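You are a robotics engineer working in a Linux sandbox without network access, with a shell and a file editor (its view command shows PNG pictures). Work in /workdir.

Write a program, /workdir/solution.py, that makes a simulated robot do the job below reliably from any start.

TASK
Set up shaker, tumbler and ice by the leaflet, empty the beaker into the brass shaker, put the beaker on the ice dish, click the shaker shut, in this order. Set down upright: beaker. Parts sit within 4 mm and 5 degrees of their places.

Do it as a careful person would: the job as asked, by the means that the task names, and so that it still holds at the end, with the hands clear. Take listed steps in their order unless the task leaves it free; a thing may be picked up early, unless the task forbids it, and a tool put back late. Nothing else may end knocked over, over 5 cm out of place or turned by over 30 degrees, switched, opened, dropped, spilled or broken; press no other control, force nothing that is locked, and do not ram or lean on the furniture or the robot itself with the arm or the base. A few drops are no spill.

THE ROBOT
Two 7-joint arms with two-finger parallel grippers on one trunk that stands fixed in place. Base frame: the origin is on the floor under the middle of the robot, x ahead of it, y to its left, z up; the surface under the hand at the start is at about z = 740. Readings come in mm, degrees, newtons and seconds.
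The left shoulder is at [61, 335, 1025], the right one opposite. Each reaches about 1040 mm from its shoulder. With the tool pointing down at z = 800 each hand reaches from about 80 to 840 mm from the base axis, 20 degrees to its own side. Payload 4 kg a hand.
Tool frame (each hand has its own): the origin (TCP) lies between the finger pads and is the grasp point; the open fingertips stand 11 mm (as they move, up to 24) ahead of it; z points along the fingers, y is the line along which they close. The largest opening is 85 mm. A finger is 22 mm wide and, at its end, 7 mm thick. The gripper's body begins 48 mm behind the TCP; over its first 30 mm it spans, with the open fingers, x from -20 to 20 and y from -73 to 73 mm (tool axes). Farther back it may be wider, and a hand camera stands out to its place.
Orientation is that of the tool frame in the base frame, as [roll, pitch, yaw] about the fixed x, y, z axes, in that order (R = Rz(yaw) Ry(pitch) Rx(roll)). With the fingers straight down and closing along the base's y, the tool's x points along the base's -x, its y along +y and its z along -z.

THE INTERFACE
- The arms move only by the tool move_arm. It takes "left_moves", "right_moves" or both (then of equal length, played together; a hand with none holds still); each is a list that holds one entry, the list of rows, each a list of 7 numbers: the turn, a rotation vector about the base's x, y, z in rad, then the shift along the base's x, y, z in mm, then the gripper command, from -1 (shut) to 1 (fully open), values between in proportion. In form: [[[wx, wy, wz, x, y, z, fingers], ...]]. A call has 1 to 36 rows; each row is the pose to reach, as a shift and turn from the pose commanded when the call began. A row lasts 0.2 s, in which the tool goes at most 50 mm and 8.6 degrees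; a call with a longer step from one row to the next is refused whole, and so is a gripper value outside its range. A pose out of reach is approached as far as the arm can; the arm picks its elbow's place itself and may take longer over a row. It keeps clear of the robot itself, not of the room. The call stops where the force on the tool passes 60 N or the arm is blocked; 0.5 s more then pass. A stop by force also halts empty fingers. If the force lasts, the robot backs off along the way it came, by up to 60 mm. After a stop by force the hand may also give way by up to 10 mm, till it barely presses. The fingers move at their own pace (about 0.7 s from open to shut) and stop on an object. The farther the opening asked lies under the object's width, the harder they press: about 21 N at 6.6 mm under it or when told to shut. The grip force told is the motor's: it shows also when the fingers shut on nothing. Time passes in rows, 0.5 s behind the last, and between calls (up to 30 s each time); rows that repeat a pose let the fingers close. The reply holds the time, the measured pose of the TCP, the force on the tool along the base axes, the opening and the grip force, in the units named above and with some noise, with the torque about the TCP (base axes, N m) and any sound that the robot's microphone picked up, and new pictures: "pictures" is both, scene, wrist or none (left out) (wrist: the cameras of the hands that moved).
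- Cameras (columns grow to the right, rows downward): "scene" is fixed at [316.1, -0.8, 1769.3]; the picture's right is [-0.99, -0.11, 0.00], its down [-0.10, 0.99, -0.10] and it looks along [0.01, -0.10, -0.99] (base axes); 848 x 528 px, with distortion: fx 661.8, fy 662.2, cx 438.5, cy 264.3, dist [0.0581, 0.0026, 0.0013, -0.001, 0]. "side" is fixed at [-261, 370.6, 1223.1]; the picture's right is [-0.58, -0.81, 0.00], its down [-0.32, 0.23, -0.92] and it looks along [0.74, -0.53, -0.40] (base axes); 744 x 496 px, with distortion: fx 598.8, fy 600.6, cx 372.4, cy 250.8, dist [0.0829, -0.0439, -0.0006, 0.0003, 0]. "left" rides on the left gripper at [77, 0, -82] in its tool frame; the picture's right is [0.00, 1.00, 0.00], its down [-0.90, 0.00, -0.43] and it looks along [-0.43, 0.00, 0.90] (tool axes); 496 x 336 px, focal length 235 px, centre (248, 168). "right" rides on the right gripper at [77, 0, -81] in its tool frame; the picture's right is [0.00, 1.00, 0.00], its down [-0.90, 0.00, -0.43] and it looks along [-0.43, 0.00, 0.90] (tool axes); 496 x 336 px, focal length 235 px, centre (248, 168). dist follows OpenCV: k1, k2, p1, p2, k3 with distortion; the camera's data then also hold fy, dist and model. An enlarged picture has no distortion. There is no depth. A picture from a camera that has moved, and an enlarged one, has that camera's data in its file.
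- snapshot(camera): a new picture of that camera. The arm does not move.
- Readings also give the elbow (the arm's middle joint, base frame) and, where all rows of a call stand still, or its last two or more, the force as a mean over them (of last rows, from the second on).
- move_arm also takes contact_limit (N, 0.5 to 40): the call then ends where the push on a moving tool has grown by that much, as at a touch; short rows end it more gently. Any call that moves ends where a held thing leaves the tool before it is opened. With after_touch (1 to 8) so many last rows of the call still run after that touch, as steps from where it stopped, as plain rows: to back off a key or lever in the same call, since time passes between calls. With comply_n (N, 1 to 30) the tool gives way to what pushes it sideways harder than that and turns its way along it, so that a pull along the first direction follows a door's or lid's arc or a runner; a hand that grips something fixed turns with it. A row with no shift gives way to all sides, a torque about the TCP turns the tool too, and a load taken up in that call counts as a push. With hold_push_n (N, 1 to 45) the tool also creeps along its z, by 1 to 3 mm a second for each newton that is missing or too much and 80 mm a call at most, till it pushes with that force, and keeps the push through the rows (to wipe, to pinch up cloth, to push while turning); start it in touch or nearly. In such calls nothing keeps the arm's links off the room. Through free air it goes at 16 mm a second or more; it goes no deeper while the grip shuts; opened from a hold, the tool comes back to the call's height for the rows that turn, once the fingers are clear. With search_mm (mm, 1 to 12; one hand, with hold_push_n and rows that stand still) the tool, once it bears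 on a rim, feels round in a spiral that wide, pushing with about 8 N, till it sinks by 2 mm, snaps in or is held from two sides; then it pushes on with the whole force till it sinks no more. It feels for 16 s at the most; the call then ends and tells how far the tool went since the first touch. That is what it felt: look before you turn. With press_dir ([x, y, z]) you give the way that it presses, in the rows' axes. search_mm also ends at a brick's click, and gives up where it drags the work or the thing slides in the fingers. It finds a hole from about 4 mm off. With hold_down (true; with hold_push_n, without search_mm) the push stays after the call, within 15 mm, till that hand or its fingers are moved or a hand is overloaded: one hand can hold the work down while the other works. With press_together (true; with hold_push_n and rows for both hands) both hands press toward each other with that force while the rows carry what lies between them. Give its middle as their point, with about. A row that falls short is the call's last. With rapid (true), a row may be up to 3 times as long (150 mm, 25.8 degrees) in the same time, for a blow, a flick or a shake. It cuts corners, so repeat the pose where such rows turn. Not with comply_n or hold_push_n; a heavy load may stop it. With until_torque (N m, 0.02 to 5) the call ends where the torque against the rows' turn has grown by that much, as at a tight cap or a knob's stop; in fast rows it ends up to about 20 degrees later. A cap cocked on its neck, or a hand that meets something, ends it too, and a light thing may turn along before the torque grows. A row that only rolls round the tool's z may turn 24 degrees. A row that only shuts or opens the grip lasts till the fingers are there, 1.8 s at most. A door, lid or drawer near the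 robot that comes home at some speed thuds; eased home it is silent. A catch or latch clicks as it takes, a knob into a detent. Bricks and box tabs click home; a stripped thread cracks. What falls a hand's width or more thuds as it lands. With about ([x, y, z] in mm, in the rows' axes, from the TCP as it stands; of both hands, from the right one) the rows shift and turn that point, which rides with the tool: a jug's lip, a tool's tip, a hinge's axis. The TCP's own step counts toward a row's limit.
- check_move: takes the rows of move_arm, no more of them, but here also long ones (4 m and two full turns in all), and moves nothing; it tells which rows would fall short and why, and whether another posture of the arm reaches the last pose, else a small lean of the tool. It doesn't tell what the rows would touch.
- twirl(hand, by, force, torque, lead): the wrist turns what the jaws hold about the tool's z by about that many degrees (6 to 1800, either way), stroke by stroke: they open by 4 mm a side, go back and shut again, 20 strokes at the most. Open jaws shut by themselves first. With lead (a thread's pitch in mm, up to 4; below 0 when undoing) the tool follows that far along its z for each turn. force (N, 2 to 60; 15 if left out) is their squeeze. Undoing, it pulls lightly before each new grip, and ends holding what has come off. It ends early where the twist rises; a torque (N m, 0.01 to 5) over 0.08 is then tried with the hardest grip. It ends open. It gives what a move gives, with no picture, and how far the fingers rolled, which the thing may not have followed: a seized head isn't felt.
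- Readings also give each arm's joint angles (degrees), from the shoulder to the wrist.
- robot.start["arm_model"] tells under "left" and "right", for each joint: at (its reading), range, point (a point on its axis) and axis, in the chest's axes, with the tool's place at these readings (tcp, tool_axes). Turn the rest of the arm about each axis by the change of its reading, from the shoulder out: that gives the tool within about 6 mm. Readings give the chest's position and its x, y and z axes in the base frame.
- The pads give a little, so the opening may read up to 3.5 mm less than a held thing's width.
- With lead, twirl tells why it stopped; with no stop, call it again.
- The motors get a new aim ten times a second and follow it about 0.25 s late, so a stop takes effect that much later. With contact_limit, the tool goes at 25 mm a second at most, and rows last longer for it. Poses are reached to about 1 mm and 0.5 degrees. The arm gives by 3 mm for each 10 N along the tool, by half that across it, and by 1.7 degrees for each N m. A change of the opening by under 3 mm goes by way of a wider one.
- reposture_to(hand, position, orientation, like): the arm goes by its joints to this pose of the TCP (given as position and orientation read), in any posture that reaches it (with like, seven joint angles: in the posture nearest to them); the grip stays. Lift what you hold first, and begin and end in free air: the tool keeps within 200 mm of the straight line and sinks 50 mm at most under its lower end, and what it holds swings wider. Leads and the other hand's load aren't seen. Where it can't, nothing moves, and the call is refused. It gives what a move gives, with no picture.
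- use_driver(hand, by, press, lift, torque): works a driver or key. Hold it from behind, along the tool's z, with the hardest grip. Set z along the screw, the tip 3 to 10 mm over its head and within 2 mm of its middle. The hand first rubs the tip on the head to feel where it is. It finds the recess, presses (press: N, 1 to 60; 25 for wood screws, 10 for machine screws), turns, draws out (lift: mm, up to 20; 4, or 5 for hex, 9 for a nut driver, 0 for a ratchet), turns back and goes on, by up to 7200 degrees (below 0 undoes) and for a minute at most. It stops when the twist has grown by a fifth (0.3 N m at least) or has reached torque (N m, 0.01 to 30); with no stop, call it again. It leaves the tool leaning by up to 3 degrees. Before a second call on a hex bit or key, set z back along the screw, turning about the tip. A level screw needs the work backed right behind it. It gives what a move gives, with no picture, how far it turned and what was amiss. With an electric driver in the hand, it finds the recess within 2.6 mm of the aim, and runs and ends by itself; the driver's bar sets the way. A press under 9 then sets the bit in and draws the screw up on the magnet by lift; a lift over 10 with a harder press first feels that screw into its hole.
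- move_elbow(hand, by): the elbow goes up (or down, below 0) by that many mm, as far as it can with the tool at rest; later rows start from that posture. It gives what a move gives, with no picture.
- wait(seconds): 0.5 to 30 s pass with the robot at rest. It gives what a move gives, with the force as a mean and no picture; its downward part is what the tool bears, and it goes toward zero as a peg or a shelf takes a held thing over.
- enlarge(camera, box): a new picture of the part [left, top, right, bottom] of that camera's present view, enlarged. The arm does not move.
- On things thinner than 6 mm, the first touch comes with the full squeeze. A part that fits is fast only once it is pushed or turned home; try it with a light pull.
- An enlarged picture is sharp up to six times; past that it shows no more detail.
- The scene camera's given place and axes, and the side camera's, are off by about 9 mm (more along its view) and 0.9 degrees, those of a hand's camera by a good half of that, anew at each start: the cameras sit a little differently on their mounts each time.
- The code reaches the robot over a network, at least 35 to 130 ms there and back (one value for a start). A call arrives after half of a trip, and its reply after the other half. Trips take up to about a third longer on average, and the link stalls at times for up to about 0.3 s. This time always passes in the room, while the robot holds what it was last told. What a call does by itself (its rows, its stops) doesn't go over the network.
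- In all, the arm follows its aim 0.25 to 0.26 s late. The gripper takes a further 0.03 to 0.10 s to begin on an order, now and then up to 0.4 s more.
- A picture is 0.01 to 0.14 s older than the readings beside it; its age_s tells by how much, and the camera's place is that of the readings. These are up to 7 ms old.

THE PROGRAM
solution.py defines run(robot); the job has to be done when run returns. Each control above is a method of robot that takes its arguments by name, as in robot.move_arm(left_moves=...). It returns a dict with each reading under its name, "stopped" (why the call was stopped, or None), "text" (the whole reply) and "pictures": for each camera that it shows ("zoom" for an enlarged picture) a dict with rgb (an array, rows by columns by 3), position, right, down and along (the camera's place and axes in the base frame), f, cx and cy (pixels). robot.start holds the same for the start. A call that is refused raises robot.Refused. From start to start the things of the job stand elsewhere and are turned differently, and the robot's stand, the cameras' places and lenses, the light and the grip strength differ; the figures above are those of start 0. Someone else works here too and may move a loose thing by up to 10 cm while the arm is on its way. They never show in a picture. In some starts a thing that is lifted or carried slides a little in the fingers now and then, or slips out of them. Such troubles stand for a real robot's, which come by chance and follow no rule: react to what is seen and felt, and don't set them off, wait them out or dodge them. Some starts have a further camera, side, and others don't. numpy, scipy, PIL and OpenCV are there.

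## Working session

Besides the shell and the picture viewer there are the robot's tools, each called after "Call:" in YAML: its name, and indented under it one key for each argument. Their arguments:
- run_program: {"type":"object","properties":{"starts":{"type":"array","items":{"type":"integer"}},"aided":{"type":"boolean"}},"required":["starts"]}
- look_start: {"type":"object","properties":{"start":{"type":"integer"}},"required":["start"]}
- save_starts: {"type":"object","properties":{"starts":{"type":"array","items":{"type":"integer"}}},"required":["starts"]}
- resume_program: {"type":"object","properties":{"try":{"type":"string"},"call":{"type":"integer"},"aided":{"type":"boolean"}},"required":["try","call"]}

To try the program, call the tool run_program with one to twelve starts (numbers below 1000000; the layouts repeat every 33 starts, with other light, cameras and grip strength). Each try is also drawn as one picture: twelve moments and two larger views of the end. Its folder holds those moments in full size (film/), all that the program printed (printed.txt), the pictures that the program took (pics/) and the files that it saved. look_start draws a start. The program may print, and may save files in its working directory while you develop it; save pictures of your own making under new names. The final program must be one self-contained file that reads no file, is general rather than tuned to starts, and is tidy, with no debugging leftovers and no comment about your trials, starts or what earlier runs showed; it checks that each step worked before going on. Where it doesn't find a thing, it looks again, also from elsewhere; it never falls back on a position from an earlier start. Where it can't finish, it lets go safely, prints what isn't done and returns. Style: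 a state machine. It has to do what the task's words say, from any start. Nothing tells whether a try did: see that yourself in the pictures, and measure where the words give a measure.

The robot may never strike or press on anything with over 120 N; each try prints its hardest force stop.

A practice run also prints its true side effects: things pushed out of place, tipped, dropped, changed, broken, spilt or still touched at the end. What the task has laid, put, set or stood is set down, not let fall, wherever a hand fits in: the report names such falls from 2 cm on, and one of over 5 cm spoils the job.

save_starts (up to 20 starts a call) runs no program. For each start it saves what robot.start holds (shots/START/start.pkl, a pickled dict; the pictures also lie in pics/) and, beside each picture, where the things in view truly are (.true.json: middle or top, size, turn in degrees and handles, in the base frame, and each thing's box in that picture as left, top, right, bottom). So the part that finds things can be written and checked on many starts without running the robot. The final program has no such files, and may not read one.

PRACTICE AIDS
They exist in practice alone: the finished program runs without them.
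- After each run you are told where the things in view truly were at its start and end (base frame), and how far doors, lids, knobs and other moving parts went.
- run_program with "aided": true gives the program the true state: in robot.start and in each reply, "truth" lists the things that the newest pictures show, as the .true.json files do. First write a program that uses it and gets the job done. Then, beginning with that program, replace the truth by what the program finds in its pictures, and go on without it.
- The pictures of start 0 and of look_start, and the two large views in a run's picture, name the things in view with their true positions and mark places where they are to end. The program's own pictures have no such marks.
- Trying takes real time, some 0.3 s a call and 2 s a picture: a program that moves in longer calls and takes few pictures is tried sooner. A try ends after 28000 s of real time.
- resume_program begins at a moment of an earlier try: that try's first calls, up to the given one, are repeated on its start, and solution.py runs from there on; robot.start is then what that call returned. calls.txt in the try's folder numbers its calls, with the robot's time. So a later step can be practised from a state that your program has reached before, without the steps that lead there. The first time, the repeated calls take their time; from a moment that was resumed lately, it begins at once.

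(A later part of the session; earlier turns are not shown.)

```bash
cd /workdir && cat src/20_view.py src/30_shapes.py
```

```text
# ---------------------------------------------------------------- pictures

class View:
    """A picture free of distortion, with its camera's data."""

    def __init__(self, picture, mount=None, hidden=None):
        self.rgb = picture["rgb"]
        self.f, self.centre = float(picture["f"]), np.array([picture["cx"], picture["cy"]], float) - 0.5
        axes = np.column_stack([picture[name] for name in ("right", "down", "along")])
        self.told = Pose(picture["position"], Rotation.from_matrix(axes).as_matrix())
        self.mount = mount or Pose()
        self.hidden = hidden
        self._slopes = None

    @property
    def camera(self):
        return self.told @ self.mount

    def project(self, points):
        """Pixels and depths of the points."""
        q = self.camera.local(points)
        depth = np.maximum(q[..., 2], 1e-3)
        return self.centre + self.f * q[..., :2] / depth[..., None], depth

    def shows(self, pixels, border=3, masked=True):
        height, width = self.rgb.shape[:2]
        inside = (pixels > border).all(-1) & (pixels < (width - 1 - border, height - 1 - border)).all(-1)
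        if masked and self.hidden is not None:
            at = np.where(inside[..., None], pixels, 0).astype(int)
            inside &= ~self.hidden[at[..., 1], at[..., 0]]
        return inside

    def colours(self, points):
        """Which of the points the picture shows, and the colours there."""
        pixels = self.project(points)[0]
        shown = self.shows(pixels)
        at = np.round(pixels[shown]).astype(int)
        return shown, self.rgb[at[:, 1], at[:, 0]].astype(float)

    @property
    def slopes(self):
        """How colour changes at each pixel: the sums of dx dx, dx dy and dy dy."""
        if self._slopes is None:
            self._slopes = colour_slopes(self.rgb, 0.8)
        return self._slopes

    def plan(self, grid, z, image=None):
        """The picture as a map of the level plane at height z, and where that map is valid."""
        camera = self.camera
        K = np.array([[self.f, 0, self.centre[0]], [0, self.f, self.centre[1]], [0, 0, 1]])
        onto = np.column_stack([[grid.step, 0, 0], [0, grid.step, 0], np.append(grid.low, z) - camera.p])
        H = K @ camera.R.T @ onto
        free = np.ones(self.rgb.shape[:2], np.uint8) if self.hidden is None else (~self.hidden).astype(np.uint8)
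        warped = cv2.warpPerspective(self.rgb if image is None else image, H, grid.size,
                                     flags=cv2.INTER_LINEAR | cv2.WARP_INVERSE_MAP, borderMode=cv2.BORDER_REPLICATE)
        valid = cv2.warpPerspective(free, H, grid.size, flags=cv2.INTER_NEAREST | cv2.WARP_INVERSE_MAP)
        ahead = H[2, 0] * np.arange(grid.size[0]) + H[2, 1] * np.arange(grid.size[1])[:, None] + H[2, 2] > 0
        return warped, (valid > 0) & ahead


class Grid:
    """A level raster; its columns run along x and its rows along y."""

    def __init__(self, low, high, step):
        self.low, self.step = np.array(low[:2], float), step
        self.size = tuple(int(n) + 1 for n in (np.array(high[:2]) - self.low) / step)

    def place(self, row, column, z):
        return np.array([*(self.low + self.step * np.array([column, row])), z])

    def points(self, z):
        rows, columns = np.mgrid[:self.size[1], :self.size[0]] * self.step
        return np.dstack([columns + self.low[0], rows + self.low[1], np.full(rows.shape, z)])


def colour_slopes(rgb, blur):
    image = cv2.GaussianBlur(np.log(rgb.astype(np.float32) + 25), (0, 0), blur)
    dx, dy = (cv2.Scharr(image, -1, *order, scale=1 / 32) for order in ((1, 0), (0, 1)))
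    ones = np.ones((1, 3), np.float32)
    return cv2.merge([cv2.transform(a * b, ones) for a, b in ((dx, dx), (dx, dy), (dy, dy))])


def edge_strength(slopes, nx, ny):
    """How much more the colour changes across the direction (nx, ny) than along it."""
    xx, xy, yy = slopes[..., 0], slopes[..., 1], slopes[..., 2]
    across = np.maximum(nx * nx * xx + 2 * nx * ny * xy + ny * ny * yy, 0)
    return np.sqrt(across) - np.sqrt(np.maximum(xx + yy - across, 0))


def warmth(rgb):
    """Near 0 for grey things and larger for wood and brass."""
    rgb = np.asarray(rgb, np.float32)
    return (rgb[..., 0] - rgb[..., 2]) / (rgb[..., 0] + rgb[..., 2] + 20)


def brassiness(rgb):
    """From 0 for wood and grey things to 1 for brass."""
    rgb = np.asarray(rgb, np.float32)
    yellow = (rgb[..., 1] - rgb[..., 2]) / (rgb[..., 1] + rgb[..., 2] + 12)
    return np.clip((yellow - 0.31) / 0.15, 0, 1)


def redness(rgb):
    """Larger for the drink than for anything else."""
    rgb = np.asarray(rgb, np.float32)
    return (rgb[..., 0] + rgb[..., 2] - 2 * rgb[..., 1]) / (rgb.sum(-1) + 40)


def peaks(score, count, apart):
    """The highest cells of a map, each some cells apart from the others."""
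    score, found = score.astype(np.float32), []
    for _ in range(count):
        row, column = np.unravel_index(np.argmax(score), score.shape)
        found.append((float(score[row, column]), row, column))
        score[max(0, row - apart):row + apart + 1, max(0, column - apart):column + apart + 1] = -np.inf
    return found


# ---------------------------------------------------------------- fitting outlines to edges

class Edges:
    """The picture edges that lie near a shape's outline, as distances in mm across it."""

    KEPT = 5

    def __init__(self, shape, pose, views, reach, others=()):
        parts = [self.search(shape, pose, view, k, reach, others) for k, view in enumerate(views)]
        parts = [part for part in parts if part]
        self.count = sum(len(part[0]) for part in parts)
        if parts:
            self.points, self.normals, self.offsets, self.strengths, self.grain, self.view = (
                np.concatenate(a) for a in zip(*parts))

    def search(self, shape, pose, view, number, reach, others):
        camera = view.camera
        pixel, depth = view.project(pose(shape.middle))
        if not view.shows(pixel, -view.f * (shape.radius + shape.height) / depth, masked=False):
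            return None
        points, tangents = shape.outline(pose.local(camera.p))
        points, tangents = pose(points), tangents @ pose.R.T
        pixels, depth = view.project(points)
        keep = view.shows(pixels) & (depth > 30)
        for other in others:
            keep[keep] = ~other.hides(points[keep], camera.p)
        if keep.sum() < 4:
            return None
        points, tangents, pixels, depth = (a[keep] for a in (points, tangents, pixels, depth))
        normals = unit(np.cross(points - camera.p, tangents))
        flat = (normals @ camera.R)[:, :2]
        grain = depth / view.f * np.linalg.norm(flat, axis=1)
        flat = unit(flat).astype(np.float32)
        span = int(np.clip(reach / np.median(grain), 3, 150)) + 1
        path = pixels[:, None] + np.arange(-span, span + 1)[:, None] * flat[:, None]
        slopes = cv2.remap(view.slopes, path.astype(np.float32), None, cv2.INTER_LINEAR)
        strength = np.maximum(edge_strength(slopes, flat[:, :1], flat[:, 1:]), 0) * view.shows(path, 1)
        before, here, after = strength[:, :-2], strength[:, 1:-1], strength[:, 2:]
        tops = np.where((here > before) & (here >= after), here, 0)
        where = np.arange(1 - span, span) + 0.5 * (before - after) / np.minimum(before - 2 * here + after, -1e-9)
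        best = np.argsort(-tops / (1 + (where / span) ** 2), axis=1)[:, :self.KEPT]
        tops, where = np.take_along_axis(tops, best, 1), np.take_along_axis(where, best, 1)
        offsets = np.where(tops > 0, where, 1e3) * grain[:, None]
        strengths = tops ** 2 / (tops ** 2 + shape.contrast ** 2)
        return points, normals, offsets, strengths, grain, np.full(len(points), number)

    def levers(self, about):
        """How far a shift and a turn about that point carry each point across the outline."""
        return np.hstack([self.normals, np.cross(self.points - about, self.normals)])

    def match(self, moved, slack):
        width = np.hypot(slack, 0.7 * self.grain)
        return self.strengths * np.exp(-0.5 * ((self.offsets - moved[..., None]) / width[:, None]) ** 2), width

    def settle(self, levers, starts, stiffness, slacks, rest=0.0):
        """From each start, the small move that lays the outline best onto edges; gives the best one."""
        moves = np.array(starts, float)
        for slack in slacks:
            for _ in range(3):
                fit, width = self.match(moves @ levers.T, slack)
                total = fit.sum(2)
                goal = (fit * self.offsets).sum(2) / (total + 1e-9)
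                weighted = (total / (total + 0.15) / width ** 2)[:, :, None] * levers
                moves = np.linalg.solve(levers.T @ weighted + np.diag(stiffness),
                                        ((goal[:, None] @ weighted)[:, 0] + stiffness * rest)[..., None])[..., 0]
        merit = self.match(moves @ levers.T, slacks[-1])[0].max(2).sum(1)
        return moves[np.argmax(merit - 0.1 * (moves - rest) ** 2 @ stiffness)]

    def score(self, doubt=0.0):
        """From 0 to 1, how well edges lie on the points; doubt counts as so many points with no edge."""
        if not self.count:
            return 0.0
        return float(self.match(np.zeros(self.count), 0.4)[0].max(1).sum() / (self.count + doubt))


def fit_pose(shape, pose, views, reach, others=(), freedom=None):
    """Fits a pose that is off by up to reach; gives it with the share of its outline that is seen.

    freedom holds how far the pose is expected to shift along, and turn about, the base's axes.
    """
    freedom = np.array(freedom if freedom is not None else [30, 30, 30, 30, 30, 30], float)
    freedom[3:] = np.radians(freedom[3:])
    spread = np.minimum(freedom, 0.5 * reach / np.array([1, 1, 1] + [1.5 * shape.radius] * 3))
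    starts = np.vstack([np.zeros(6), np.random.default_rng(0).normal(size=(11, 6)) * spread])
    done = np.zeros(6)
    for width, slacks in ((1.5 * reach, (reach / 3, reach / 6)), (reach / 2 + 1, (reach / 6, 0.7)), (2, (0.5, 0.3))):
        edges = Edges(shape, pose, views, width, others)
        if edges.count < 12:
            return pose, 0.0
        middle = pose(shape.middle)
        move = edges.settle(edges.levers(middle), starts, 1 / freedom ** 2, slacks, -done)
        pose = pose.turned(Rotation.from_rotvec(move[3:]).as_matrix(), middle).shifted(move[:3])
        done, starts = done + move, np.zeros((1, 6))
    return pose, Edges(shape, pose, views, 2, others).score(0.4 * min(shape.radius, 45) * len(views) ** 0.5)


def fit_mount(shape, pose, views):
    """Corrects the mount that the views share, by a thing that stands level; gives its pose and fit."""
    mount = views[0].mount
    stiffness = 1 / np.array([20, 20, 1e-3, 1e-5, 1e-5, 0.2, 6, 6, 6, 0.012, 0.012, 0.012]) ** 2
    spread = np.array([8, 8, 0, 0, 0, 0.04, 4, 4, 4, 0.008, 0.008, 0.008])
    starts = np.vstack([np.zeros(12), np.random.default_rng(0).normal(size=(24, 12)) * spread])
    for reach, slacks in ((24, (5, 3, 2)), (5, (2, 1, 0.6)), (2, (0.5, 0.3)), (1.5, (0.3, 0.15))):
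        edges = Edges(shape, pose, views, reach)
        if edges.count < 60:
            return pose, 0.0
        by_camera = np.zeros((edges.count, 6))
        for k, view in enumerate(views):
            levers = -edges.levers(view.camera.p)[edges.view == k]
            by_camera[edges.view == k] = np.hstack([levers[:, :3] @ view.camera.R, levers[:, 3:] @ view.camera.R])
        rest = np.concatenate([np.zeros(6), -mount.p, -rotvec(mount.R)])
        move = edges.settle(np.hstack([edges.levers(pose.p), by_camera]), starts, stiffness, slacks, rest)
        starts = np.zeros((1, 12))
        pose = pose.turned(Rotation.from_rotvec(move[3:6]).as_matrix(), pose.p).shifted(move[:3])
        moved = mount @ Pose(move[6:9], Rotation.from_rotvec(move[9:]).as_matrix())
        mount.p, mount.R = moved.p, moved.R
    return pose, Edges(shape, pose, views, 2).score()


# ---------------------------------------------------------------- shapes
# A shape's origin is the middle of its foot. Its outline, as seen from an eye in its own frame,
# is a set of points with their tangents; its distance is below zero inside it.

def circle(radius, z, count=None, x=0.0):
    count = count or int(max(16, radius * 1.5))
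    a = (np.arange(count) + 0.5) * 2 * np.pi / count
    return (np.column_stack([x + radius * np.cos(a), radius * np.sin(a), np.full(count, z)]),
            np.column_stack([-np.sin(a), np.cos(a), np.zeros(count)]))


def stroke(start, end, spacing=4.0):
    start, end = np.array(start, float), np.array(end, float)
    count = int(np.linalg.norm(end - start) / spacing) + 2
    return np.linspace(start, end, count), np.tile(unit(end - start), (count, 1))


def joined(lines):
    return np.vstack([line[0] for line in lines]), np.vstack([line[1] for line in lines])


def only(line, keep):
    return line[0][keep], line[1][keep]


def oblong(half_x, half_y, corner, z, corner_points=12):
    """A level rounded oblong, run anticlockwise."""
    x, y = half_x - corner, half_y - corner
    points, tangents = circle(corner, z, corner_points)
    corners = (points + np.sign(points) * [x, y, 0], tangents)
    return joined([corners, stroke([half_x, -y, z], [half_x, y, z]), stroke([x, half_y, z], [-x, half_y, z]),
                   stroke([-half_x, y, z], [-half_x, -y, z]), stroke([-x, -half_y, z], [x, -half_y, z])])


def facing(line, eye):
    """How far the eye stands on the outer side of each point of a level, anticlockwise line."""
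    return ((eye - line[0]) * np.cross(line[1], UP)).sum(1)


class Block:
    """A shape that fills a box."""

    contrast = 0.04
    clear = False

    def __init__(self, length, width, height):
        self.half = np.array([length, width, height]) / 2
        self.height, self.middle = height, UP * height / 2
        self.radius = float(np.hypot(length, width) / 2)

    def distance(self, points):
        out = np.abs(points - self.middle) - self.half
        return np.linalg.norm(np.maximum(out, 0), axis=-1) + np.minimum(out.max(-1), 0)

    def top(self, points):
        """The height of its upper face at the points' x and y."""
        return np.where((np.abs(points[..., :2]) < self.half[:2]).all(-1), self.height, -1e3)

    def skin(self):
        """Points on its surface, the lowest first."""
        return self.middle + self.half * [(x, y, z) for z in (-1, 0, 1) for x in (-1, 0, 1) for y in (-1, 0, 1)]


class Stand(Block):
    """The slate stand; its wells are given by their place along it and their radius."""

    WELLS = {"shaker": (48.0, 36.0), "tumbler": (-54.0, 31.8)}
    FLOOR = 7.8

    def outline(self, eye):
        rim = oblong(100, 50, 13, 18.5)
        lines = [only(rim, facing(rim, eye) < 0)]
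        for x, radius in self.WELLS.values():
            lip, floor = circle(radius + 0.7, 18.3, x=x), circle(radius, self.FLOOR - 0.3, x=x)
            lines += [only(lip, facing(lip, eye) > 0.08 * eye[2]), only(floor, facing(floor, eye) < -0.05 * eye[2])]
        return joined(lines)


class Dish(Block):
    FLOOR = 4.0

    def outline(self, eye):
        return oblong(94.5, 38.5, 14, 8)

    def top(self, points):
        return np.where((np.abs(points[..., :2]) < self.half[:2] - 4).all(-1), self.FLOOR, super().top(points))


class Cube(Block):
    contrast = 0.02
    clear = True

    def outline(self, eye):
        seen, lines = eye - self.middle, []
        for along, a, b in ((0, 1, 2), (1, 2, 0), (2, 0, 1)):
            for sa, sb in ((1, 1), (1, -1), (-1, 1), (-1, -1)):
                if sa * seen[a] > 18.5 or sb * seen[b] > 18.5:
                    mid = self.middle + 17.7 * (sa * np.eye(3)[a] + sb * np.eye(3)[b])
                    lines.append(stroke(mid - 14 * np.eye(3)[along], mid + 14 * np.eye(3)[along], 3))
        return joined(lines) if lines else (np.zeros((0, 3)), np.zeros((0, 3)))


class CubeFromAbove(Cube):
    """Its rounded corners tell it from a cube that shows through it."""

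    contrast = 0.05

    def outline(self, eye):
        return oblong(18.5, 18.5, 3, 34, 20)


class Leaflet:
    """The card on its easel; its origin is the middle of its lower edge, and it leans back along x."""

    contrast, clear, radius, height = 0.04, False, 290.0, 265.0
    SLOPE = np.array([153.0, 0.0, 265.0])
    middle = SLOPE / 4

    def outline(self, eye):
        side = np.array([0, 210.0, 0])
        return joined([stroke(-side, side, 6)] + [stroke(s * side, s * side + self.SLOPE / 2, 6) for s in (1, -1)])

    def distance(self, points):
        x, y, z = np.moveaxis(points, -1, 0)
        out = np.stack([points @ unit([-self.SLOPE[2], 0, self.SLOPE[0]]), np.abs(y) - 210, z - 265, x - 200], -1)
        return np.linalg.norm(np.maximum(out, 0), axis=-1) + np.minimum(out.max(-1), 0)


class Round:
    """A body of revolution, by its profile of (radius, height) and the rings that show as edges.

    With a bead, its one ring is the middle of a round rim of that radius.
    """

    def __init__(self, profile, rings, bead=0.0, clear=False):
        self.profile, self.rings, self.bead, self.clear = np.array(profile, float), rings, bead, clear
        self.contrast = 0.03 if clear else 0.04
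        self.radius, self.height = self.profile.max(0)
        self.middle = UP * self.height / 2
        steps = np.diff(self.profile, axis=0)
        self.normals = np.vstack([[0, -1], unit(np.column_stack([steps[:, 1], -steps[:, 0]])), [0, 1]])

    def radius_at(self, z):
        return np.interp(z, self.profile[:, 1], self.profile[:, 0])

    def skin(self):
        """Points on its surface, the lowest first."""
        heights = np.union1d(self.profile[:, 1], np.arange(0, self.height, 12))
        return np.vstack([circle(self.radius_at(z), z, 16)[0] for z in heights])

    def near_side(self, eye):
        """Points on that part of its outer wall which the eye sees."""
        points = []
        for a, b, normal in zip(self.profile, self.profile[1:], self.normals[1:]):
            for radius, z in np.linspace(a, b, int(np.linalg.norm(b - a) / 6) + 2)[1:-1]:
                ring = circle(radius, z, 16)
                square = facing(ring, eye) * normal[0] + (eye[2] - z) * normal[1]
                points.append(ring[0][square > 0.15 * np.linalg.norm(eye)])
        return np.vstack(points)

    def outline(self, eye):
        lines = [] if self.bead else [circle(*ring) for ring in self.rings]
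        for k, corner in enumerate(self.profile[:-1]):
            if tuple(corner) not in self.rings:
                ring = circle(*corner)
                out, up = facing(ring, eye), eye[2] - corner[1]
                below, above = (out * n[0] + up * n[1] for n in self.normals[k:k + 2])
                lines.append(only(ring, below * above < 0))
        for a, b, normal in zip(self.profile, self.profile[1:], self.normals[1:]):
            if normal[0] > 0.3 and b[1] - a[1] > 4:
                cosine = (a[0] - normal[1] / normal[0] * (eye[2] - a[1])) / max(np.hypot(*eye[:2]), 1e-6)
                for side in (1, -1) if abs(cosine) < 0.95 else ():
                    out = level(azimuth_of(eye) + side * np.degrees(np.arccos(cosine)))
                    line = stroke(a[0] * out + a[1] * UP, b[0] * out + b[1] * UP)
                    lines.append(only(line, slice(1, -1)))
        points, tangents = joined(lines)
        ray = points[:, None] + np.geomspace(1.5, 110, 16)[:, None] * unit(eye - points)[:, None]
        z = ray[..., 2]
        inside = (np.hypot(ray[..., 0], ray[..., 1]) < self.radius_at(z) - 0.5) & (z > 0.2) & (z < self.height - 0.2)
        lines = [only((points, tangents), ~inside.any(1))]
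        if self.bead:
            points, tangents = circle(*self.rings[0])
            across = self.bead * unit(np.cross(points - eye, tangents))
            under = (eye[2] < self.height) & (facing((points, tangents), eye) < 0)
            lines += [only((points + side * across, tangents), ~under) for side in (1, -1)]
        return joined(lines)

    def distance(self, points):
        r, z = np.hypot(points[..., 0], points[..., 1]), points[..., 2]
        corners = np.vstack([[0, 0], self.profile, [0, self.height]])
        here, least = np.stack([r, z], -1), np.inf
        for a, b in zip(corners, corners[1:]):
            part = np.clip((here - a) @ (b - a) / ((b - a) @ (b - a)), 0, 1)
            least = np.minimum(least, np.linalg.norm(here - a - part[..., None] * (b - a), axis=-1))
        return np.where((r < self.radius_at(z)) & (z > 0) & (z < self.height), -least, least)


SHAPES = {
    "unseen": Block(1100, 800, 140),
    "board": Block(660, 210, 10),
    "stand": Stand(200, 100, 20),
    "dish": Dish(190, 78, 9),
    "cube": Cube(37, 37, 37),
    "leaflet": Leaflet(),
    "shaker": Round([(33.4, 0), (35.0, 3), (41.5, 117.3)], [(40.5, 116.4)], bead=0.55),
    "tumbler": Round([(29.5, 0), (32.8, 71.5)], [(31.8, 70.4)], bead=1.1, clear=True),
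    "beaker": Round([(26.3, 0), (28.8, 111.3)], [(27.8, 110)], bead=1.05, clear=True),
    "strainer": Round([(36, 0), (37.5, 7), (41.1, 7.5), (41.1, 8.4), (5, 8.8), (5, 14), (8, 14.5), (7.6, 26.4), (6.5, 27)],
                      [(41.1, 8.4), (35.4, 8.7), (7.6, 26.4)]),
    "lid": Round([(43.4, 0), (43.4, 10.4), (39.8, 20), (32, 31), (19.8, 41), (19.8, 58)], [(19.15, 57.8)], bead=0.6),
    "cap": Round([(22.3, 0), (22.3, 19.9), (19.9, 23.6), (1, 23.7)], [(22.3, 19.9), (19.9, 23.6)]),
}
# From close by, the tumbler shows best by the dark bands just within its rim and its foot.
CLOSE_SHAPES = {**SHAPES, "tumbler": Round([(28, 0), (29.5, 1.5), (32.8, 71.5)], [(31, 70.8)], bead=0.9, clear=True)}


class Thing:
    """Something on the table, where it was last seen."""

    def __init__(self, kind, pose, score=1.0):
        self.kind, self.shape, self.pose, self.score = kind, SHAPES[kind], pose, score
        self.size = float(np.hypot(self.shape.radius, self.shape.height / 2))

    @property
    def centre(self):
        return self.pose(self.shape.middle)

    def distance(self, points):
        return self.shape.distance(self.pose.local(points))

    def top(self, points):
        """The height of its upper face over or under the points."""
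        local = self.pose.local(points)
        return self.pose(np.column_stack([local[:, :2], self.shape.top(local)]))[:, 2]

    def hides(self, points, eye):
        """Which of the points it keeps the eye from seeing."""
        rays = unit(eye - points)
        nearest = ((self.centre - points) * rays).sum(1)
        hidden = np.linalg.norm(points + np.maximum(nearest, 0)[:, None] * rays - self.centre, axis=1) < self.size
        if hidden.any():
            along = np.maximum(nearest[hidden, None] + np.linspace(-self.size, self.size, 11), 3)
            probes = points[hidden, None] + along[..., None] * rays[hidden, None]
            hidden[hidden] = (self.distance(probes) < -0.5).any(1)
        return hidden


# ---------------------------------------------------------------- the hand's shape, in the tool frame

CAMERA_PLACE = np.array([77.0, 0.0, -82.0])


def fingertip(opening):
    """How far the fingertips stand ahead of the TCP."""
    return float(np.sqrt(57 ** 2 - (opening / 2 - 6.2) ** 2) - 33)


def finger_parts(opening):
    """Pad, backing, joint and links of a finger on the +y side: a half width in x and corners (y, z)."""
    y, z = opening / 2, fingertip(opening)
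    knuckle = np.array([np.interp(opening, [0, 37, 85], [58, 68, 73]), np.interp(opening, [0, 37, 85], [-68, -76, -90])])
    return [(11, [(y, z), (y + 7, z), (y + 7, z - 40), (y, z - 40)]),
            (11, [(y + 7, z - 6), (y + 13.5, z - 7), (y + 13.5, z - 39), (y + 7, z - 39)]),
            (13.5, [(y + 13.5, z - 39), (y + 30, z - 46), (y + 31, z - 55), (y + 13.5, z - 56)]),
            (13.5, [(y + 31, z - 50), tuple(knuckle), tuple(knuckle - [13, 4]), (y + 18, z - 56)]),
            (19.5, [(y + 1, z - 43), (y + 13, z - 41), (19, -85), (7, -85)]),
            (20, [(0, -55), (24, -55), (38, -85), (0, -85)])]


def finger_mask(view, tool, opening, margin):
    """The pixels of a hand's view that its own fingers cover."""
    mask = np.zeros(view.rgb.shape[:2], np.uint8)
    for half, corners in finger_parts(opening):
        for side in (1, -1):
            points = np.array([[x, side * (y + dy), z + dz] for y, z in corners for x in (-half - margin, half + margin)
                               for dy in (-margin, margin) for dz in (-margin, margin)])
            pixels, depth = view.project(tool(points))
            pixels = np.clip(pixels[depth > 5], -2e4, 2e4).astype(np.int32)
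            cv2.fillConvexPoly(mask, cv2.convexHull(pixels), 1)
    return mask > 0


def hand_body(opening):
    """Balls that fill the hand and the wrist, as centres and radii."""
    balls = []
    for half, corners in finger_parts(opening):
        for a, b in zip(corners, corners[1:] + corners[:1]):
            for y, z in np.linspace(a, b, int(np.hypot(a[0] - b[0], a[1] - b[1]) / 9) + 1, endpoint=False):
                balls += [(x, side * y, z, 0) for x in (-half, 0, half) for side in (1, -1)]
    balls += [(0, 0, -112, 40), (0, 0, -145, 45), (0, 0, -185, 47), (0, 0, -230, 47), (0, 0, -275, 50), (0, 0, -315, 55)]
    balls += [(82 + x, y, -93 + x / 2, 18) for x in (-12, 12) for y in (-12, 12)] + [(55, 0, -125, 18)]
    balls += [(60, y, -185, 28) for y in (-25, 0, 25)] + [(-45, 0, -150, 28)]
    balls = np.array(balls, float)
    return balls[:, :3], balls[:, 3]
```

```bash
cd /workdir && cat src/40_find.py src/50_plan.py
```

```text
# ---------------------------------------------------------------- finding things

GROUND = ("board", "stand", "dish")
LEVEL = [20, 20, 0.01, 0.01, 0.01, 15]
LEVEL_UNTURNED = [20, 20, 0.01, 0.01, 0.01, 0.01]


def blended(views, grid, z, feature):
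    """A colour feature on the plane at height z, averaged over the views that show each place."""
    total, count = np.zeros(grid.size[::-1], np.float32), np.zeros(grid.size[::-1], np.float32)
    for view in views:
        image, valid = view.plan(grid, z)
        total += feature(image) * valid
        count += valid
    return np.where(count > 0, total / np.maximum(count, 1), total.sum() / max(count.sum(), 1)).astype(np.float32)


def match_pattern(field, grid, z, pattern, size, yaws, count):
    """The places and yaws where the field is most like pattern(x, y), which is 1, -1 or, to ignore, 0."""
    half = int(size / grid.step)
    offsets = np.dstack(np.meshgrid(*[np.arange(-half, half + 1) * grid.step] * 2))
    scores = []
    for yaw in yaws:
        kernel = pattern(offsets @ level(yaw)[:2], offsets @ level(yaw + 90)[:2]).astype(np.float32)
        kernel = np.where(kernel > 0, 1 / (kernel > 0).sum(), kernel / (kernel < 0).sum()).astype(np.float32)
        scores.append(cv2.filter2D(field, -1, kernel))
    best = np.argmax(scores, 0)
    return [(score, Pose(grid.place(row, column, z), turn(UP, yaws[best[row, column]])))
            for score, row, column in peaks(np.max(scores, 0), count, int(30 / grid.step))]


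def patch(x, y, half_x, half_y, border):
    return 2.0 * ((abs(x) < half_x) & (abs(y) < half_y)) - ((abs(x) < half_x + border) & (abs(y) < half_y + border))


def dish_pattern(x, y):
    return patch(x, y, 95, 39, 14)


def stand_pattern(x, y):
    wells = sum(np.hypot(x - at, y) < radius for at, radius in Stand.WELLS.values())
    return np.where(wells, -1, patch(x, y, 100, 50, 8))


def leaflet_pattern(x, y):
    return patch(x - 20, y, 20, 212, 30) * (x < 40)


def greyness(rgb):
    return -np.clip(warmth(rgb), 0.05, 0.35)


def paleness(rgb):
    return greyness(rgb) + np.clip(np.asarray(rgb, np.float32)[..., 2] / 700, 0, 0.2)


def guess_stand(views):
    """How well the views show something like the stand, and its rough pose."""
    grid = Grid([100, -600], [950, 600], 4.0)
    field = blended(views, grid, TABLE + 30, lambda rgb: greyness(rgb) - rgb[..., 0] / np.float32(900))
    return match_pattern(field, grid, TABLE + 10, stand_pattern, 125, np.arange(0, 360, 10), 1)[0]


class Space:
    """How well some views agree, at each place and height, on a level edge of each direction, and on brass."""

    DIRECTIONS = BRASS = 8
    FULL = 300

    def __init__(self, views, low, high, step, contrast):
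        self.grid, self.pad = Grid(low, high, step), int(105 / step)
        self.heights = np.arange(low[2], high[2] + 2 * step, 2 * step)
        columns, rows = self.grid.size
        self.space = np.zeros((len(self.heights), self.BRASS + 1, rows + 2 * self.pad, columns + 2 * self.pad), np.int16)
        total = self.space[:, :, self.pad:-self.pad, self.pad:-self.pad]
        count = np.zeros((len(self.heights), 1, rows, columns), np.int16)
        wide, middle = Grid(np.array(low[:2]) - 40, np.array(high[:2]) + 40, step / 2), self.heights.mean()
        for view in views:
            maps, eye = self.maps(*view.plan(wide, middle), contrast), view.camera.p
            for k, z in enumerate(self.heights):
                scale = (eye[2] - middle) / (eye[2] - z)
                shift = (eye[:2] + scale * (self.grid.low - eye[:2]) - wide.low) / wide.step
                M = np.column_stack([2 * scale * np.eye(2), shift])
                for layer, source in zip([*total[k], count[k, 0]], maps):
                    layer += cv2.warpAffine(source, M, self.grid.size, flags=cv2.INTER_LINEAR | cv2.WARP_INVERSE_MAP)
        for layer, seen in zip(total, count):
            layer[:] = layer / (seen / np.float32(self.FULL) + 0.6)

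    def maps(self, image, valid, contrast):
        slopes, maps = colour_slopes(image, 0.8), []
        valid = cv2.erode(valid.astype(np.uint8), np.ones((7, 7))).astype(np.float32)
        for a in np.arange(self.DIRECTIONS) * np.pi / self.DIRECTIONS:
            strength = np.maximum(edge_strength(slopes, np.float32(np.cos(a)), np.float32(np.sin(a))), 0)
            strength = cv2.dilate(strength / (strength + contrast), np.ones((3, 3)))
            maps.append(cv2.blur(strength, (3, 3)) - 0.7 * cv2.blur(strength, (21, 21)))
        return [(a * valid * self.FULL).astype(np.int16) for a in maps + [cv2.blur(brassiness(image), (5, 5)), 1]]

    def match(self, poses, count, line=None, inside=(), outside=()):
        """The best places for an edge line, or for brass with none around it, tried in each of the poses."""
        columns, rows = self.grid.size
        scores = np.zeros((len(poses), rows, columns), np.int16)
        for score, pose in zip(scores, poses):
            if line:
                points, tangents = pose(line[0]), line[1] @ pose.R.T
                across = np.arctan2(-tangents[:, 0], tangents[:, 1]) / np.pi * self.DIRECTIONS
                channels = np.round(across).astype(int) % self.DIRECTIONS
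            else:
                points = pose(np.vstack([inside, outside]))
                channels = np.full(len(points), self.BRASS)
            layers = np.abs(points[:, 2:] - self.heights).argmin(1)
            cells = self.pad + np.round(points[:, :2] / self.grid.step).astype(int)
            for k, (layer, channel, (x, y)) in enumerate(zip(layers, channels, cells)):
                add = np.add if line or k < len(inside) else np.subtract
                add(score, self.space[layer, channel, y:y + rows, x:x + columns], out=score)
        best = scores.argmax(0)
        return [poses[best[row, column]].shifted(self.grid.place(row, column, 0))
                for _, row, column in peaks(scores.max(0), count, int(14 / self.grid.step))]


def ground(points, others):
    """The height of the table, board, stand or dish under each point."""
    points = np.atleast_2d(points)
    return np.max([np.full(len(points), TABLE)] + [other.top(points) for other in others if other.kind in GROUND], 0)


def grounded(thing, others):
    """The thing's pose, raised or lowered till it rests on what is under it."""
    skin = thing.shape.skin()
    points = thing.pose(skin - 3 * unit(skin * [1, 1, 0]))
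    return thing.pose.shifted(UP * (ground(points, others) - points[:, 2]).max())


def stays_level(shape, pose, others, margin):
    """Whether a thing of this shape, set down level at this pose, has its middle that far within what bears it."""
    foot = shape.skin() * [1, 1, 0]
    return (ground(pose(circle(margin, 0)[0]), others) > ground(pose(foot), others).max() - 1).all()


def tilted(tilt, azimuth):
    return turn(level(azimuth + 90), tilt)


def looks_right(thing, views):
    """From 0 to 1, how well the colours at the thing's pose suit its kind."""
    if thing.kind in ("cube", "stand", "beaker"):
        return 1.0
    if thing.kind in ("dish", "leaflet"):
        probes = oblong(84, 29, 8, 5)[0] if thing.kind == "dish" else stroke([5, -200, 10], [5, 200, 10])[0]
        grey, count = np.zeros((2, len(probes)))
        for view in views:
            shown, colours = view.colours(thing.pose(probes))
            grey[shown] += warmth(colours) < 0.25
            count += shown
        return float(np.interp(np.mean((grey + 0.05) / (count + 0.1)), [0.3, 0.9], [0, 1]))
    sides = [thing.pose(thing.shape.near_side(thing.pose.local(view.camera.p))) for view in views]
    colours = np.vstack([view.colours(side)[1] for view, side in zip(views, sides)])
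    if len(colours) < 8:
        return 0.7
    brass = float(np.interp(brassiness(colours).mean(), [0.15, 0.45], [0, 1]))
    if thing.kind in ("strainer", "tumbler"):
        return (1 - 0.7 * brass) * float(np.interp(np.median(redness(colours)), [0.1, 0.2], [1, 0]))
    return brass


def holds_drink(view, beaker):
    colours = view.colours(beaker.pose(np.vstack([circle(radius, 10, 12)[0] for radius in (6, 12, 18)])))[1]
    return len(colours) > 0 and np.median(redness(colours)) > 0.1


def clashes(thing, others):
    """Whether the thing would take up the room of another one."""
    for other in others:
        if other.kind == "board" or other.kind in GROUND and thing.kind not in ("dish", "leaflet"):
            continue
        a, b = sorted((thing, other), key=lambda one: one.shape.radius)
        if b.distance(a.centre) < (-5 if b.kind == "leaflet" else 0.75 * min(a.shape.radius, a.shape.height / 2)):
            return True
    return False


def opaque(things):
    return [thing for thing in things if not thing.shape.clear and thing.kind not in GROUND]


def fit_resting(kind, guess, views, reach, others):
    """Fits a thing that rests on something; where it stands about level, it is taken to stand level."""
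    shape, hiding = SHAPES[kind], opaque(others)
    freedom = {"leaflet": LEVEL, "dish": [20, 20, 6, 5, 5, 10], "cube": [10, 10, 3, 12, 12, 15]}.get(kind)
    pose, score = fit_pose(shape, guess, views, reach, hiding, freedom)
    if reach > 10:
        pose, score = fit_pose(shape, pose, views, 6, hiding, freedom)
    thing = Thing(kind, pose, score)
    if kind != "leaflet":
        if pose.tilt < 6:
            flat = pose.turned(swing(pose.axis, UP), thing.centre)
            flat, flat_score = fit_pose(shape, flat.at_height(ground(flat.p, others)[0]), views, 3, hiding, LEVEL)
            if flat_score > (0.7 if stays_level(shape, flat, others, 3) else 1.0) * score:
                thing = Thing(kind, flat, max(score, flat_score))
        thing.score *= np.interp(thing.pose.gap(grounded(thing, others))[0], [7, 14], [1, 0.3])
    thing.score *= looks_right(thing, views)
    return thing


class Search:
    """Looks for things in some views of one part of the table."""

    TILTS = {"shaker": (11,), "tumbler": (9, 16), "beaker": (), "strainer": (7, 13), "lid": (9,), "cap": (16,)}

    def __init__(self, views, middle, half):
        self.views, self.low, self.high = views, middle[:2] - half, middle[:2] + half
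        self.spaces = {}

    def space(self, fine):
        if fine not in self.spaces:
            bottom, top, step, contrast = (33, 57, 1.4, 0.02) if fine else (8, 132, 2.4, 0.05)
            self.spaces = {fine: Space(self.views, [*self.low, TABLE + bottom], [*self.high, TABLE + top], step, contrast)}
        return self.spaces[fine]

    def pale(self, z, pattern, size, yaws, count):
        grid = Grid(self.low, self.high, 4.0)
        field = blended(self.views, grid, TABLE + z, paleness)
        return [pose for _, pose in match_pattern(field, grid, TABLE + z, pattern, size, yaws, count)]

    def guesses(self, kind, others):
        """Rough poses, each with how far it may be off."""
        shape = SHAPES[kind]
        if kind == "dish":
            found = self.pale(14, dish_pattern, 125, np.arange(0, 180, 6), 4)
            return [(pose.at_height(TABLE + z), 7) for pose in found for z in (0, 10)]
        if kind == "leaflet":
            return [(pose, 16) for pose in self.pale(0, leaflet_pattern, 255, np.arange(-36, 37, 3), 4)]
        if kind == "cube":
            top = joined([stroke(*np.array([[17.7, -14, 36.2], [17.7, 14, 36.2]]) @ turn(UP, a), 3.5) for a in range(0, 360, 90)])
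            poses = [Pose(UP * (TABLE + z), turn(UP, yaw)) for z in (0, 10, 14, 18) for yaw in np.arange(0, 90, 7.5)]
            return [(grounded(Thing(kind, pose), others), 4) for pose in self.space(True).match(poses, 10, top)]
        poses = [Pose(UP * TABLE), Pose(UP * (TABLE + 10))]
        poses += [Pose(UP * (TABLE + 6), tilted(tilt, a)) for tilt in self.TILTS[kind] for a in range(0, 360, 45)]
        rings = joined([circle(*ring, 28) for ring in shape.rings + ([(44, 8)] if kind == "lid" else [])])
        found = [(pose, 5) for pose in self.space(False).match(poses, 6, rings)]
        return found + ([(pose, 14) for pose in self.fallen_shakers()] if kind == "shaker" else [])

    def fallen_shakers(self):
        shape, found = SHAPES["shaker"], []
        inside = [(0, y, z) for y in (-28, -14, 14, 28) for z in range(8, 118, 17)]
        outside = [(0, y, z) for y in (-52, 52) for z in range(8, 118, 17)]
        outside += [(0, y, z) for y in (-25, 0, 25) for z in (-30, -16, 140)]
        for tilt, height in ((87, 37), (55, 59)):
            turns = [tilted(tilt, a) for a in range(0, 360, 12)]
            poses = [Pose(UP * (TABLE + height) - R @ shape.middle, R) for R in turns]
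            for pose in self.space(False).match(poses, 2, inside=inside, outside=outside):
                found += [pose, pose.turned(turn(UP, 180), pose(shape.middle))]
        return found

    def find(self, kind, others, hints=()):
        """The things of this kind that may be there, the likeliest first; hints are poses worth a try."""
        guesses = self.guesses(kind, others) + [(grounded(Thing(kind, pose), others), 11) for pose in hints]
        guesses = [guess for guess in guesses if not clashes(Thing(kind, guess[0]), others)]
        fitted = [fit_resting(kind, guess, self.views, reach, others) for guess, reach in guesses]
        found = []
        for thing in sorted(fitted, key=lambda thing: -thing.score):
            if not clashes(thing, others + found):
                found.append(thing)
        return found


# ---------------------------------------------------------------- planning

class Hold:
    """How a kind of thing is held: the opening on approach, the width held, and the grips.

    A grip is the hand's lean from above towards the side, the TCP's height over the thing's foot,
    how far the TCP stays short of the thing's axis, and what that grip costs.
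    """

    def __init__(self, opening, width, yaws, grips):
        self.opening, self.width, self.yaws = opening, width, np.arange(0, 360, yaws)
        self.grips = [(Pose(UP * height, tool_axes(0, lean)) @ Pose(-short * UP), cost)
                      for lean, height, short, cost in grips]


HOLDS = {
    "shaker": Hold(85, 76, 15, [(70, 62, 4, 0), (80, 60, 0, 0.7), (60, 76, 7, 1)]),
    "tumbler": Hold(85, 65, 15, [(0, 47, 0, 0), (20, 50, 0, 1), (-12, 48, 0, 1), (40, 48, 0, 2.5), (68, 48, 0, 4)]),
    "cube": Hold(52, 37, 90, [(0, 47, 0, 0)]),
    "dish": Hold(85, 78, 180, [(0, 16.5, 0, 0), (25, 19, 0, 1), (-15, 18, 0, 1)]),
    "beaker": Hold(85, 56, 15, [(65, 62, 0, 0), (78, 64, 0, 0.7), (52, 68, 0, 1)]),
    "strainer": Hold(36, 16, 15, [(0, 35, 0, 0), (18, 22, 15, 1.5), (-15, 22, 15, 1.5)]),
    "lid": Hold(62, 40, 15, [(0, 62, 0, 0), (18, 50, 14, 1.5), (-15, 50, 14, 1.5)]),
    "cap": Hold(66, 46.5, 15, [(0, 27, 0, 0), (0, 32, 0, 1), (18, 16, 14, 1.5), (-15, 16, 14, 1.5)]),
}
STAND_OFF = 70.0


def about_z(yaw):
    return Pose(R=turn(UP, yaw))


def backed_off(tool, distance=STAND_OFF):
    return tool @ Pose(-distance * UP)


def between_pads(pose, meant):
    """A thing's pose in the tool frame once the pads have centred it and squared it up as it was meant to be."""
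    return Pose(pose.p * [1, 0, 1], turn([0, 1, 0], np.degrees(rotvec(pose.R @ meant.R.T)[1])) @ meant.R)


class Body:
    """The hand at some opening, with the thing it holds, whose pose is in the tool frame."""

    FAR = 70.0

    def __init__(self, opening, held=None):
        self.centres, self.radii = hand_body(opening)
        if held:
            skin = held.pose(held.shape.skin())
            self.centres, self.radii = np.vstack([self.centres, skin]), np.append(self.radii, np.zeros(len(skin)))

    def gaps(self, poses, things):
        """For each pose the gap to the table and to each of the things."""
        points = np.array([pose(self.centres) for pose in poses])
        gaps = [(points[..., 2] - self.radii).min(1) - TABLE]
        for thing in things:
            near = np.linalg.norm(points - thing.centre, axis=-1) - self.radii < thing.size + self.FAR
            distance = np.full(near.shape, np.inf)
            distance[near] = thing.distance(points[near])
            gaps.append((distance - self.radii).min(1))
        return np.minimum(np.transpose(gaps), self.FAR)

    def crowding(self, poses, things):
        """For each pose a cost that grows as the hand gets nearer to things, and is endless where it touches."""
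        gaps = self.gaps(poses, things)
        return np.where(gaps.min(1) < 1, np.inf, (40 / (np.maximum(gaps, 0) + 2) ** 1.5).sum(1))


def strain(arm, poses, postures, margins):
    """A cost for postures near a joint's end, wound up, drawn in, or reaching over to the other side."""
    wrists = np.array([backed_off(pose, WRIST).p for pose in poses])
    wound = (((postures - Kinematics.EASY) / [250, 150, 120, 150, 120, 150, 130]) ** 2).sum(1)
    drawn_in = np.clip((8 - postures[:, 1]) / 10, 0, 1)
    across = np.maximum(0, -arm.sign * wrists[:, 1]) / 120
    at_trunk = (wrists[:, 0] < 200) & (np.abs(wrists[:, 1]) < 260)
    return np.where((margins < 4) | at_trunk, np.inf, (np.maximum(0, 28 - margins) / 10) ** 2 + wound + drawn_in + across)


def effort(arm, poses):
    return strain(arm, poses, *arm.kinematics.easy_postures(poses))


def heading_of(tool):
    return azimuth_of(tool.R[:, 1]) + 90


def crossing(start, end, count, long_way=False):
    """Poses on the line from start to end, turning about the vertical the short or the long way round."""
    spin = wrap(heading_of(end) - heading_of(start))
    spin -= np.copysign(360, spin) * long_way
    unspun = Pose(end.p, turn(UP, -spin) @ end.R)
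    between = [(part, start.towards(unspun, part)) for part in np.linspace(0, 1, count)]
    return [Pose(pose.p, turn(UP, spin * part) @ pose.R) for part, pose in between]


def raised(pose, height):
    return pose.at_height(max(height, pose.p[2]))


def route(body, start, end, things, long_way):
    """The lowest way from start to end that goes up, over and down and keeps well clear of the things."""
    count = int(max(start.gap(end)[0] / 20, 30 if long_way else start.gap(end)[1] / 10)) + 2
    for height in np.arange(end.p[2], max(end.p[2] + 1, 1160), 20):
        ends = raised(start, height), raised(end, height)
        if body.gaps(crossing(*ends, count, long_way), things).min() > 22:
            return crossing(*ends, 9, long_way) + [end]
    return None


# The beaker's tips: up to just before the drink flows, and then one for each row. The flow starts briskly,
# as a trickle would run down the outer wall, and goes on slowly, as a gush would shift the ice.
TIPS_BEFORE = (0, 12, 24)
TIPS_POURING = (26, 30, 36, 42, 48, 53.5, 57.5, 60, *np.linspace(62, 92, 23), 95, 99, 104, 110, 115)
TIPS = TIPS_BEFORE + (36, 48, 60, 69, 75, 81, 87, 94, 102, 110, 115)
LIP_INSET = 25.0


def pouring_way(shaker, held, yaw, direction, gap, tips=TIPS):
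    """Tool poses that tip the held beaker in a direction, its lip over the shaker and its wall a gap off the rim."""
    ahead, beaker = level(direction), held.shape
    mouth = shaker.pose(UP * shaker.shape.height)
    way = []
    for tip in tips:
        t = np.radians(max(tip, 1))
        over = np.clip((gap + LIP_INSET * np.cos(t)) / np.sin(t), gap, beaker.height + 25)
        lip = mouth + (LIP_INSET - shaker.shape.radius) * ahead + over * UP
        upright = Pose(lip - beaker.radius * ahead - beaker.height * UP, turn(UP, yaw))
        way.append(upright.turned(tilted(tip, direction), lip) @ held.pose.inverse())
    return way


def kind_of(name):
    return name.split()[0]


class Scene:
    """The things on the table, by name, where they were last seen."""

    def __init__(self):
        self.things, self.beaker_full = {}, True

    def __getitem__(self, name):
        return self.things[name]

    def others(self, *names):
        return [thing for name, thing in self.things.items() if name not in names]

    def free_place(self, name, near, within, room):
        """The nearest level place on the board or the table that leaves that much room round the thing."""
        stand, shape = self["stand"].pose, SHAPES[kind_of(name)]
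        loose, skin = self.others(name, "board"), shape.skin()
        shifts = [np.array([x, y, 0.0]) for x, y in product(range(-within, within + 1, 6), repeat=2)]
        for shift in sorted((a for a in shifts if np.linalg.norm(a) <= within), key=np.linalg.norm):
            pose = Pose(near.p + shift, turn(UP, near.yaw))
            pose = pose.at_height(ground(pose.p, [self["board"]])[0])
            in_reach = (np.abs(stand.local(pose.p)[:2]) < (420, 160)).all()
            nearby = (other for other in loose if np.linalg.norm(other.centre - pose.p) < other.size + 2 * shape.radius + room)
            if in_reach and all(other.distance(pose(skin)).min() > room for other in nearby):
                if stays_level(shape, pose, self.others(name), 16):
                    return pose
        return None
```

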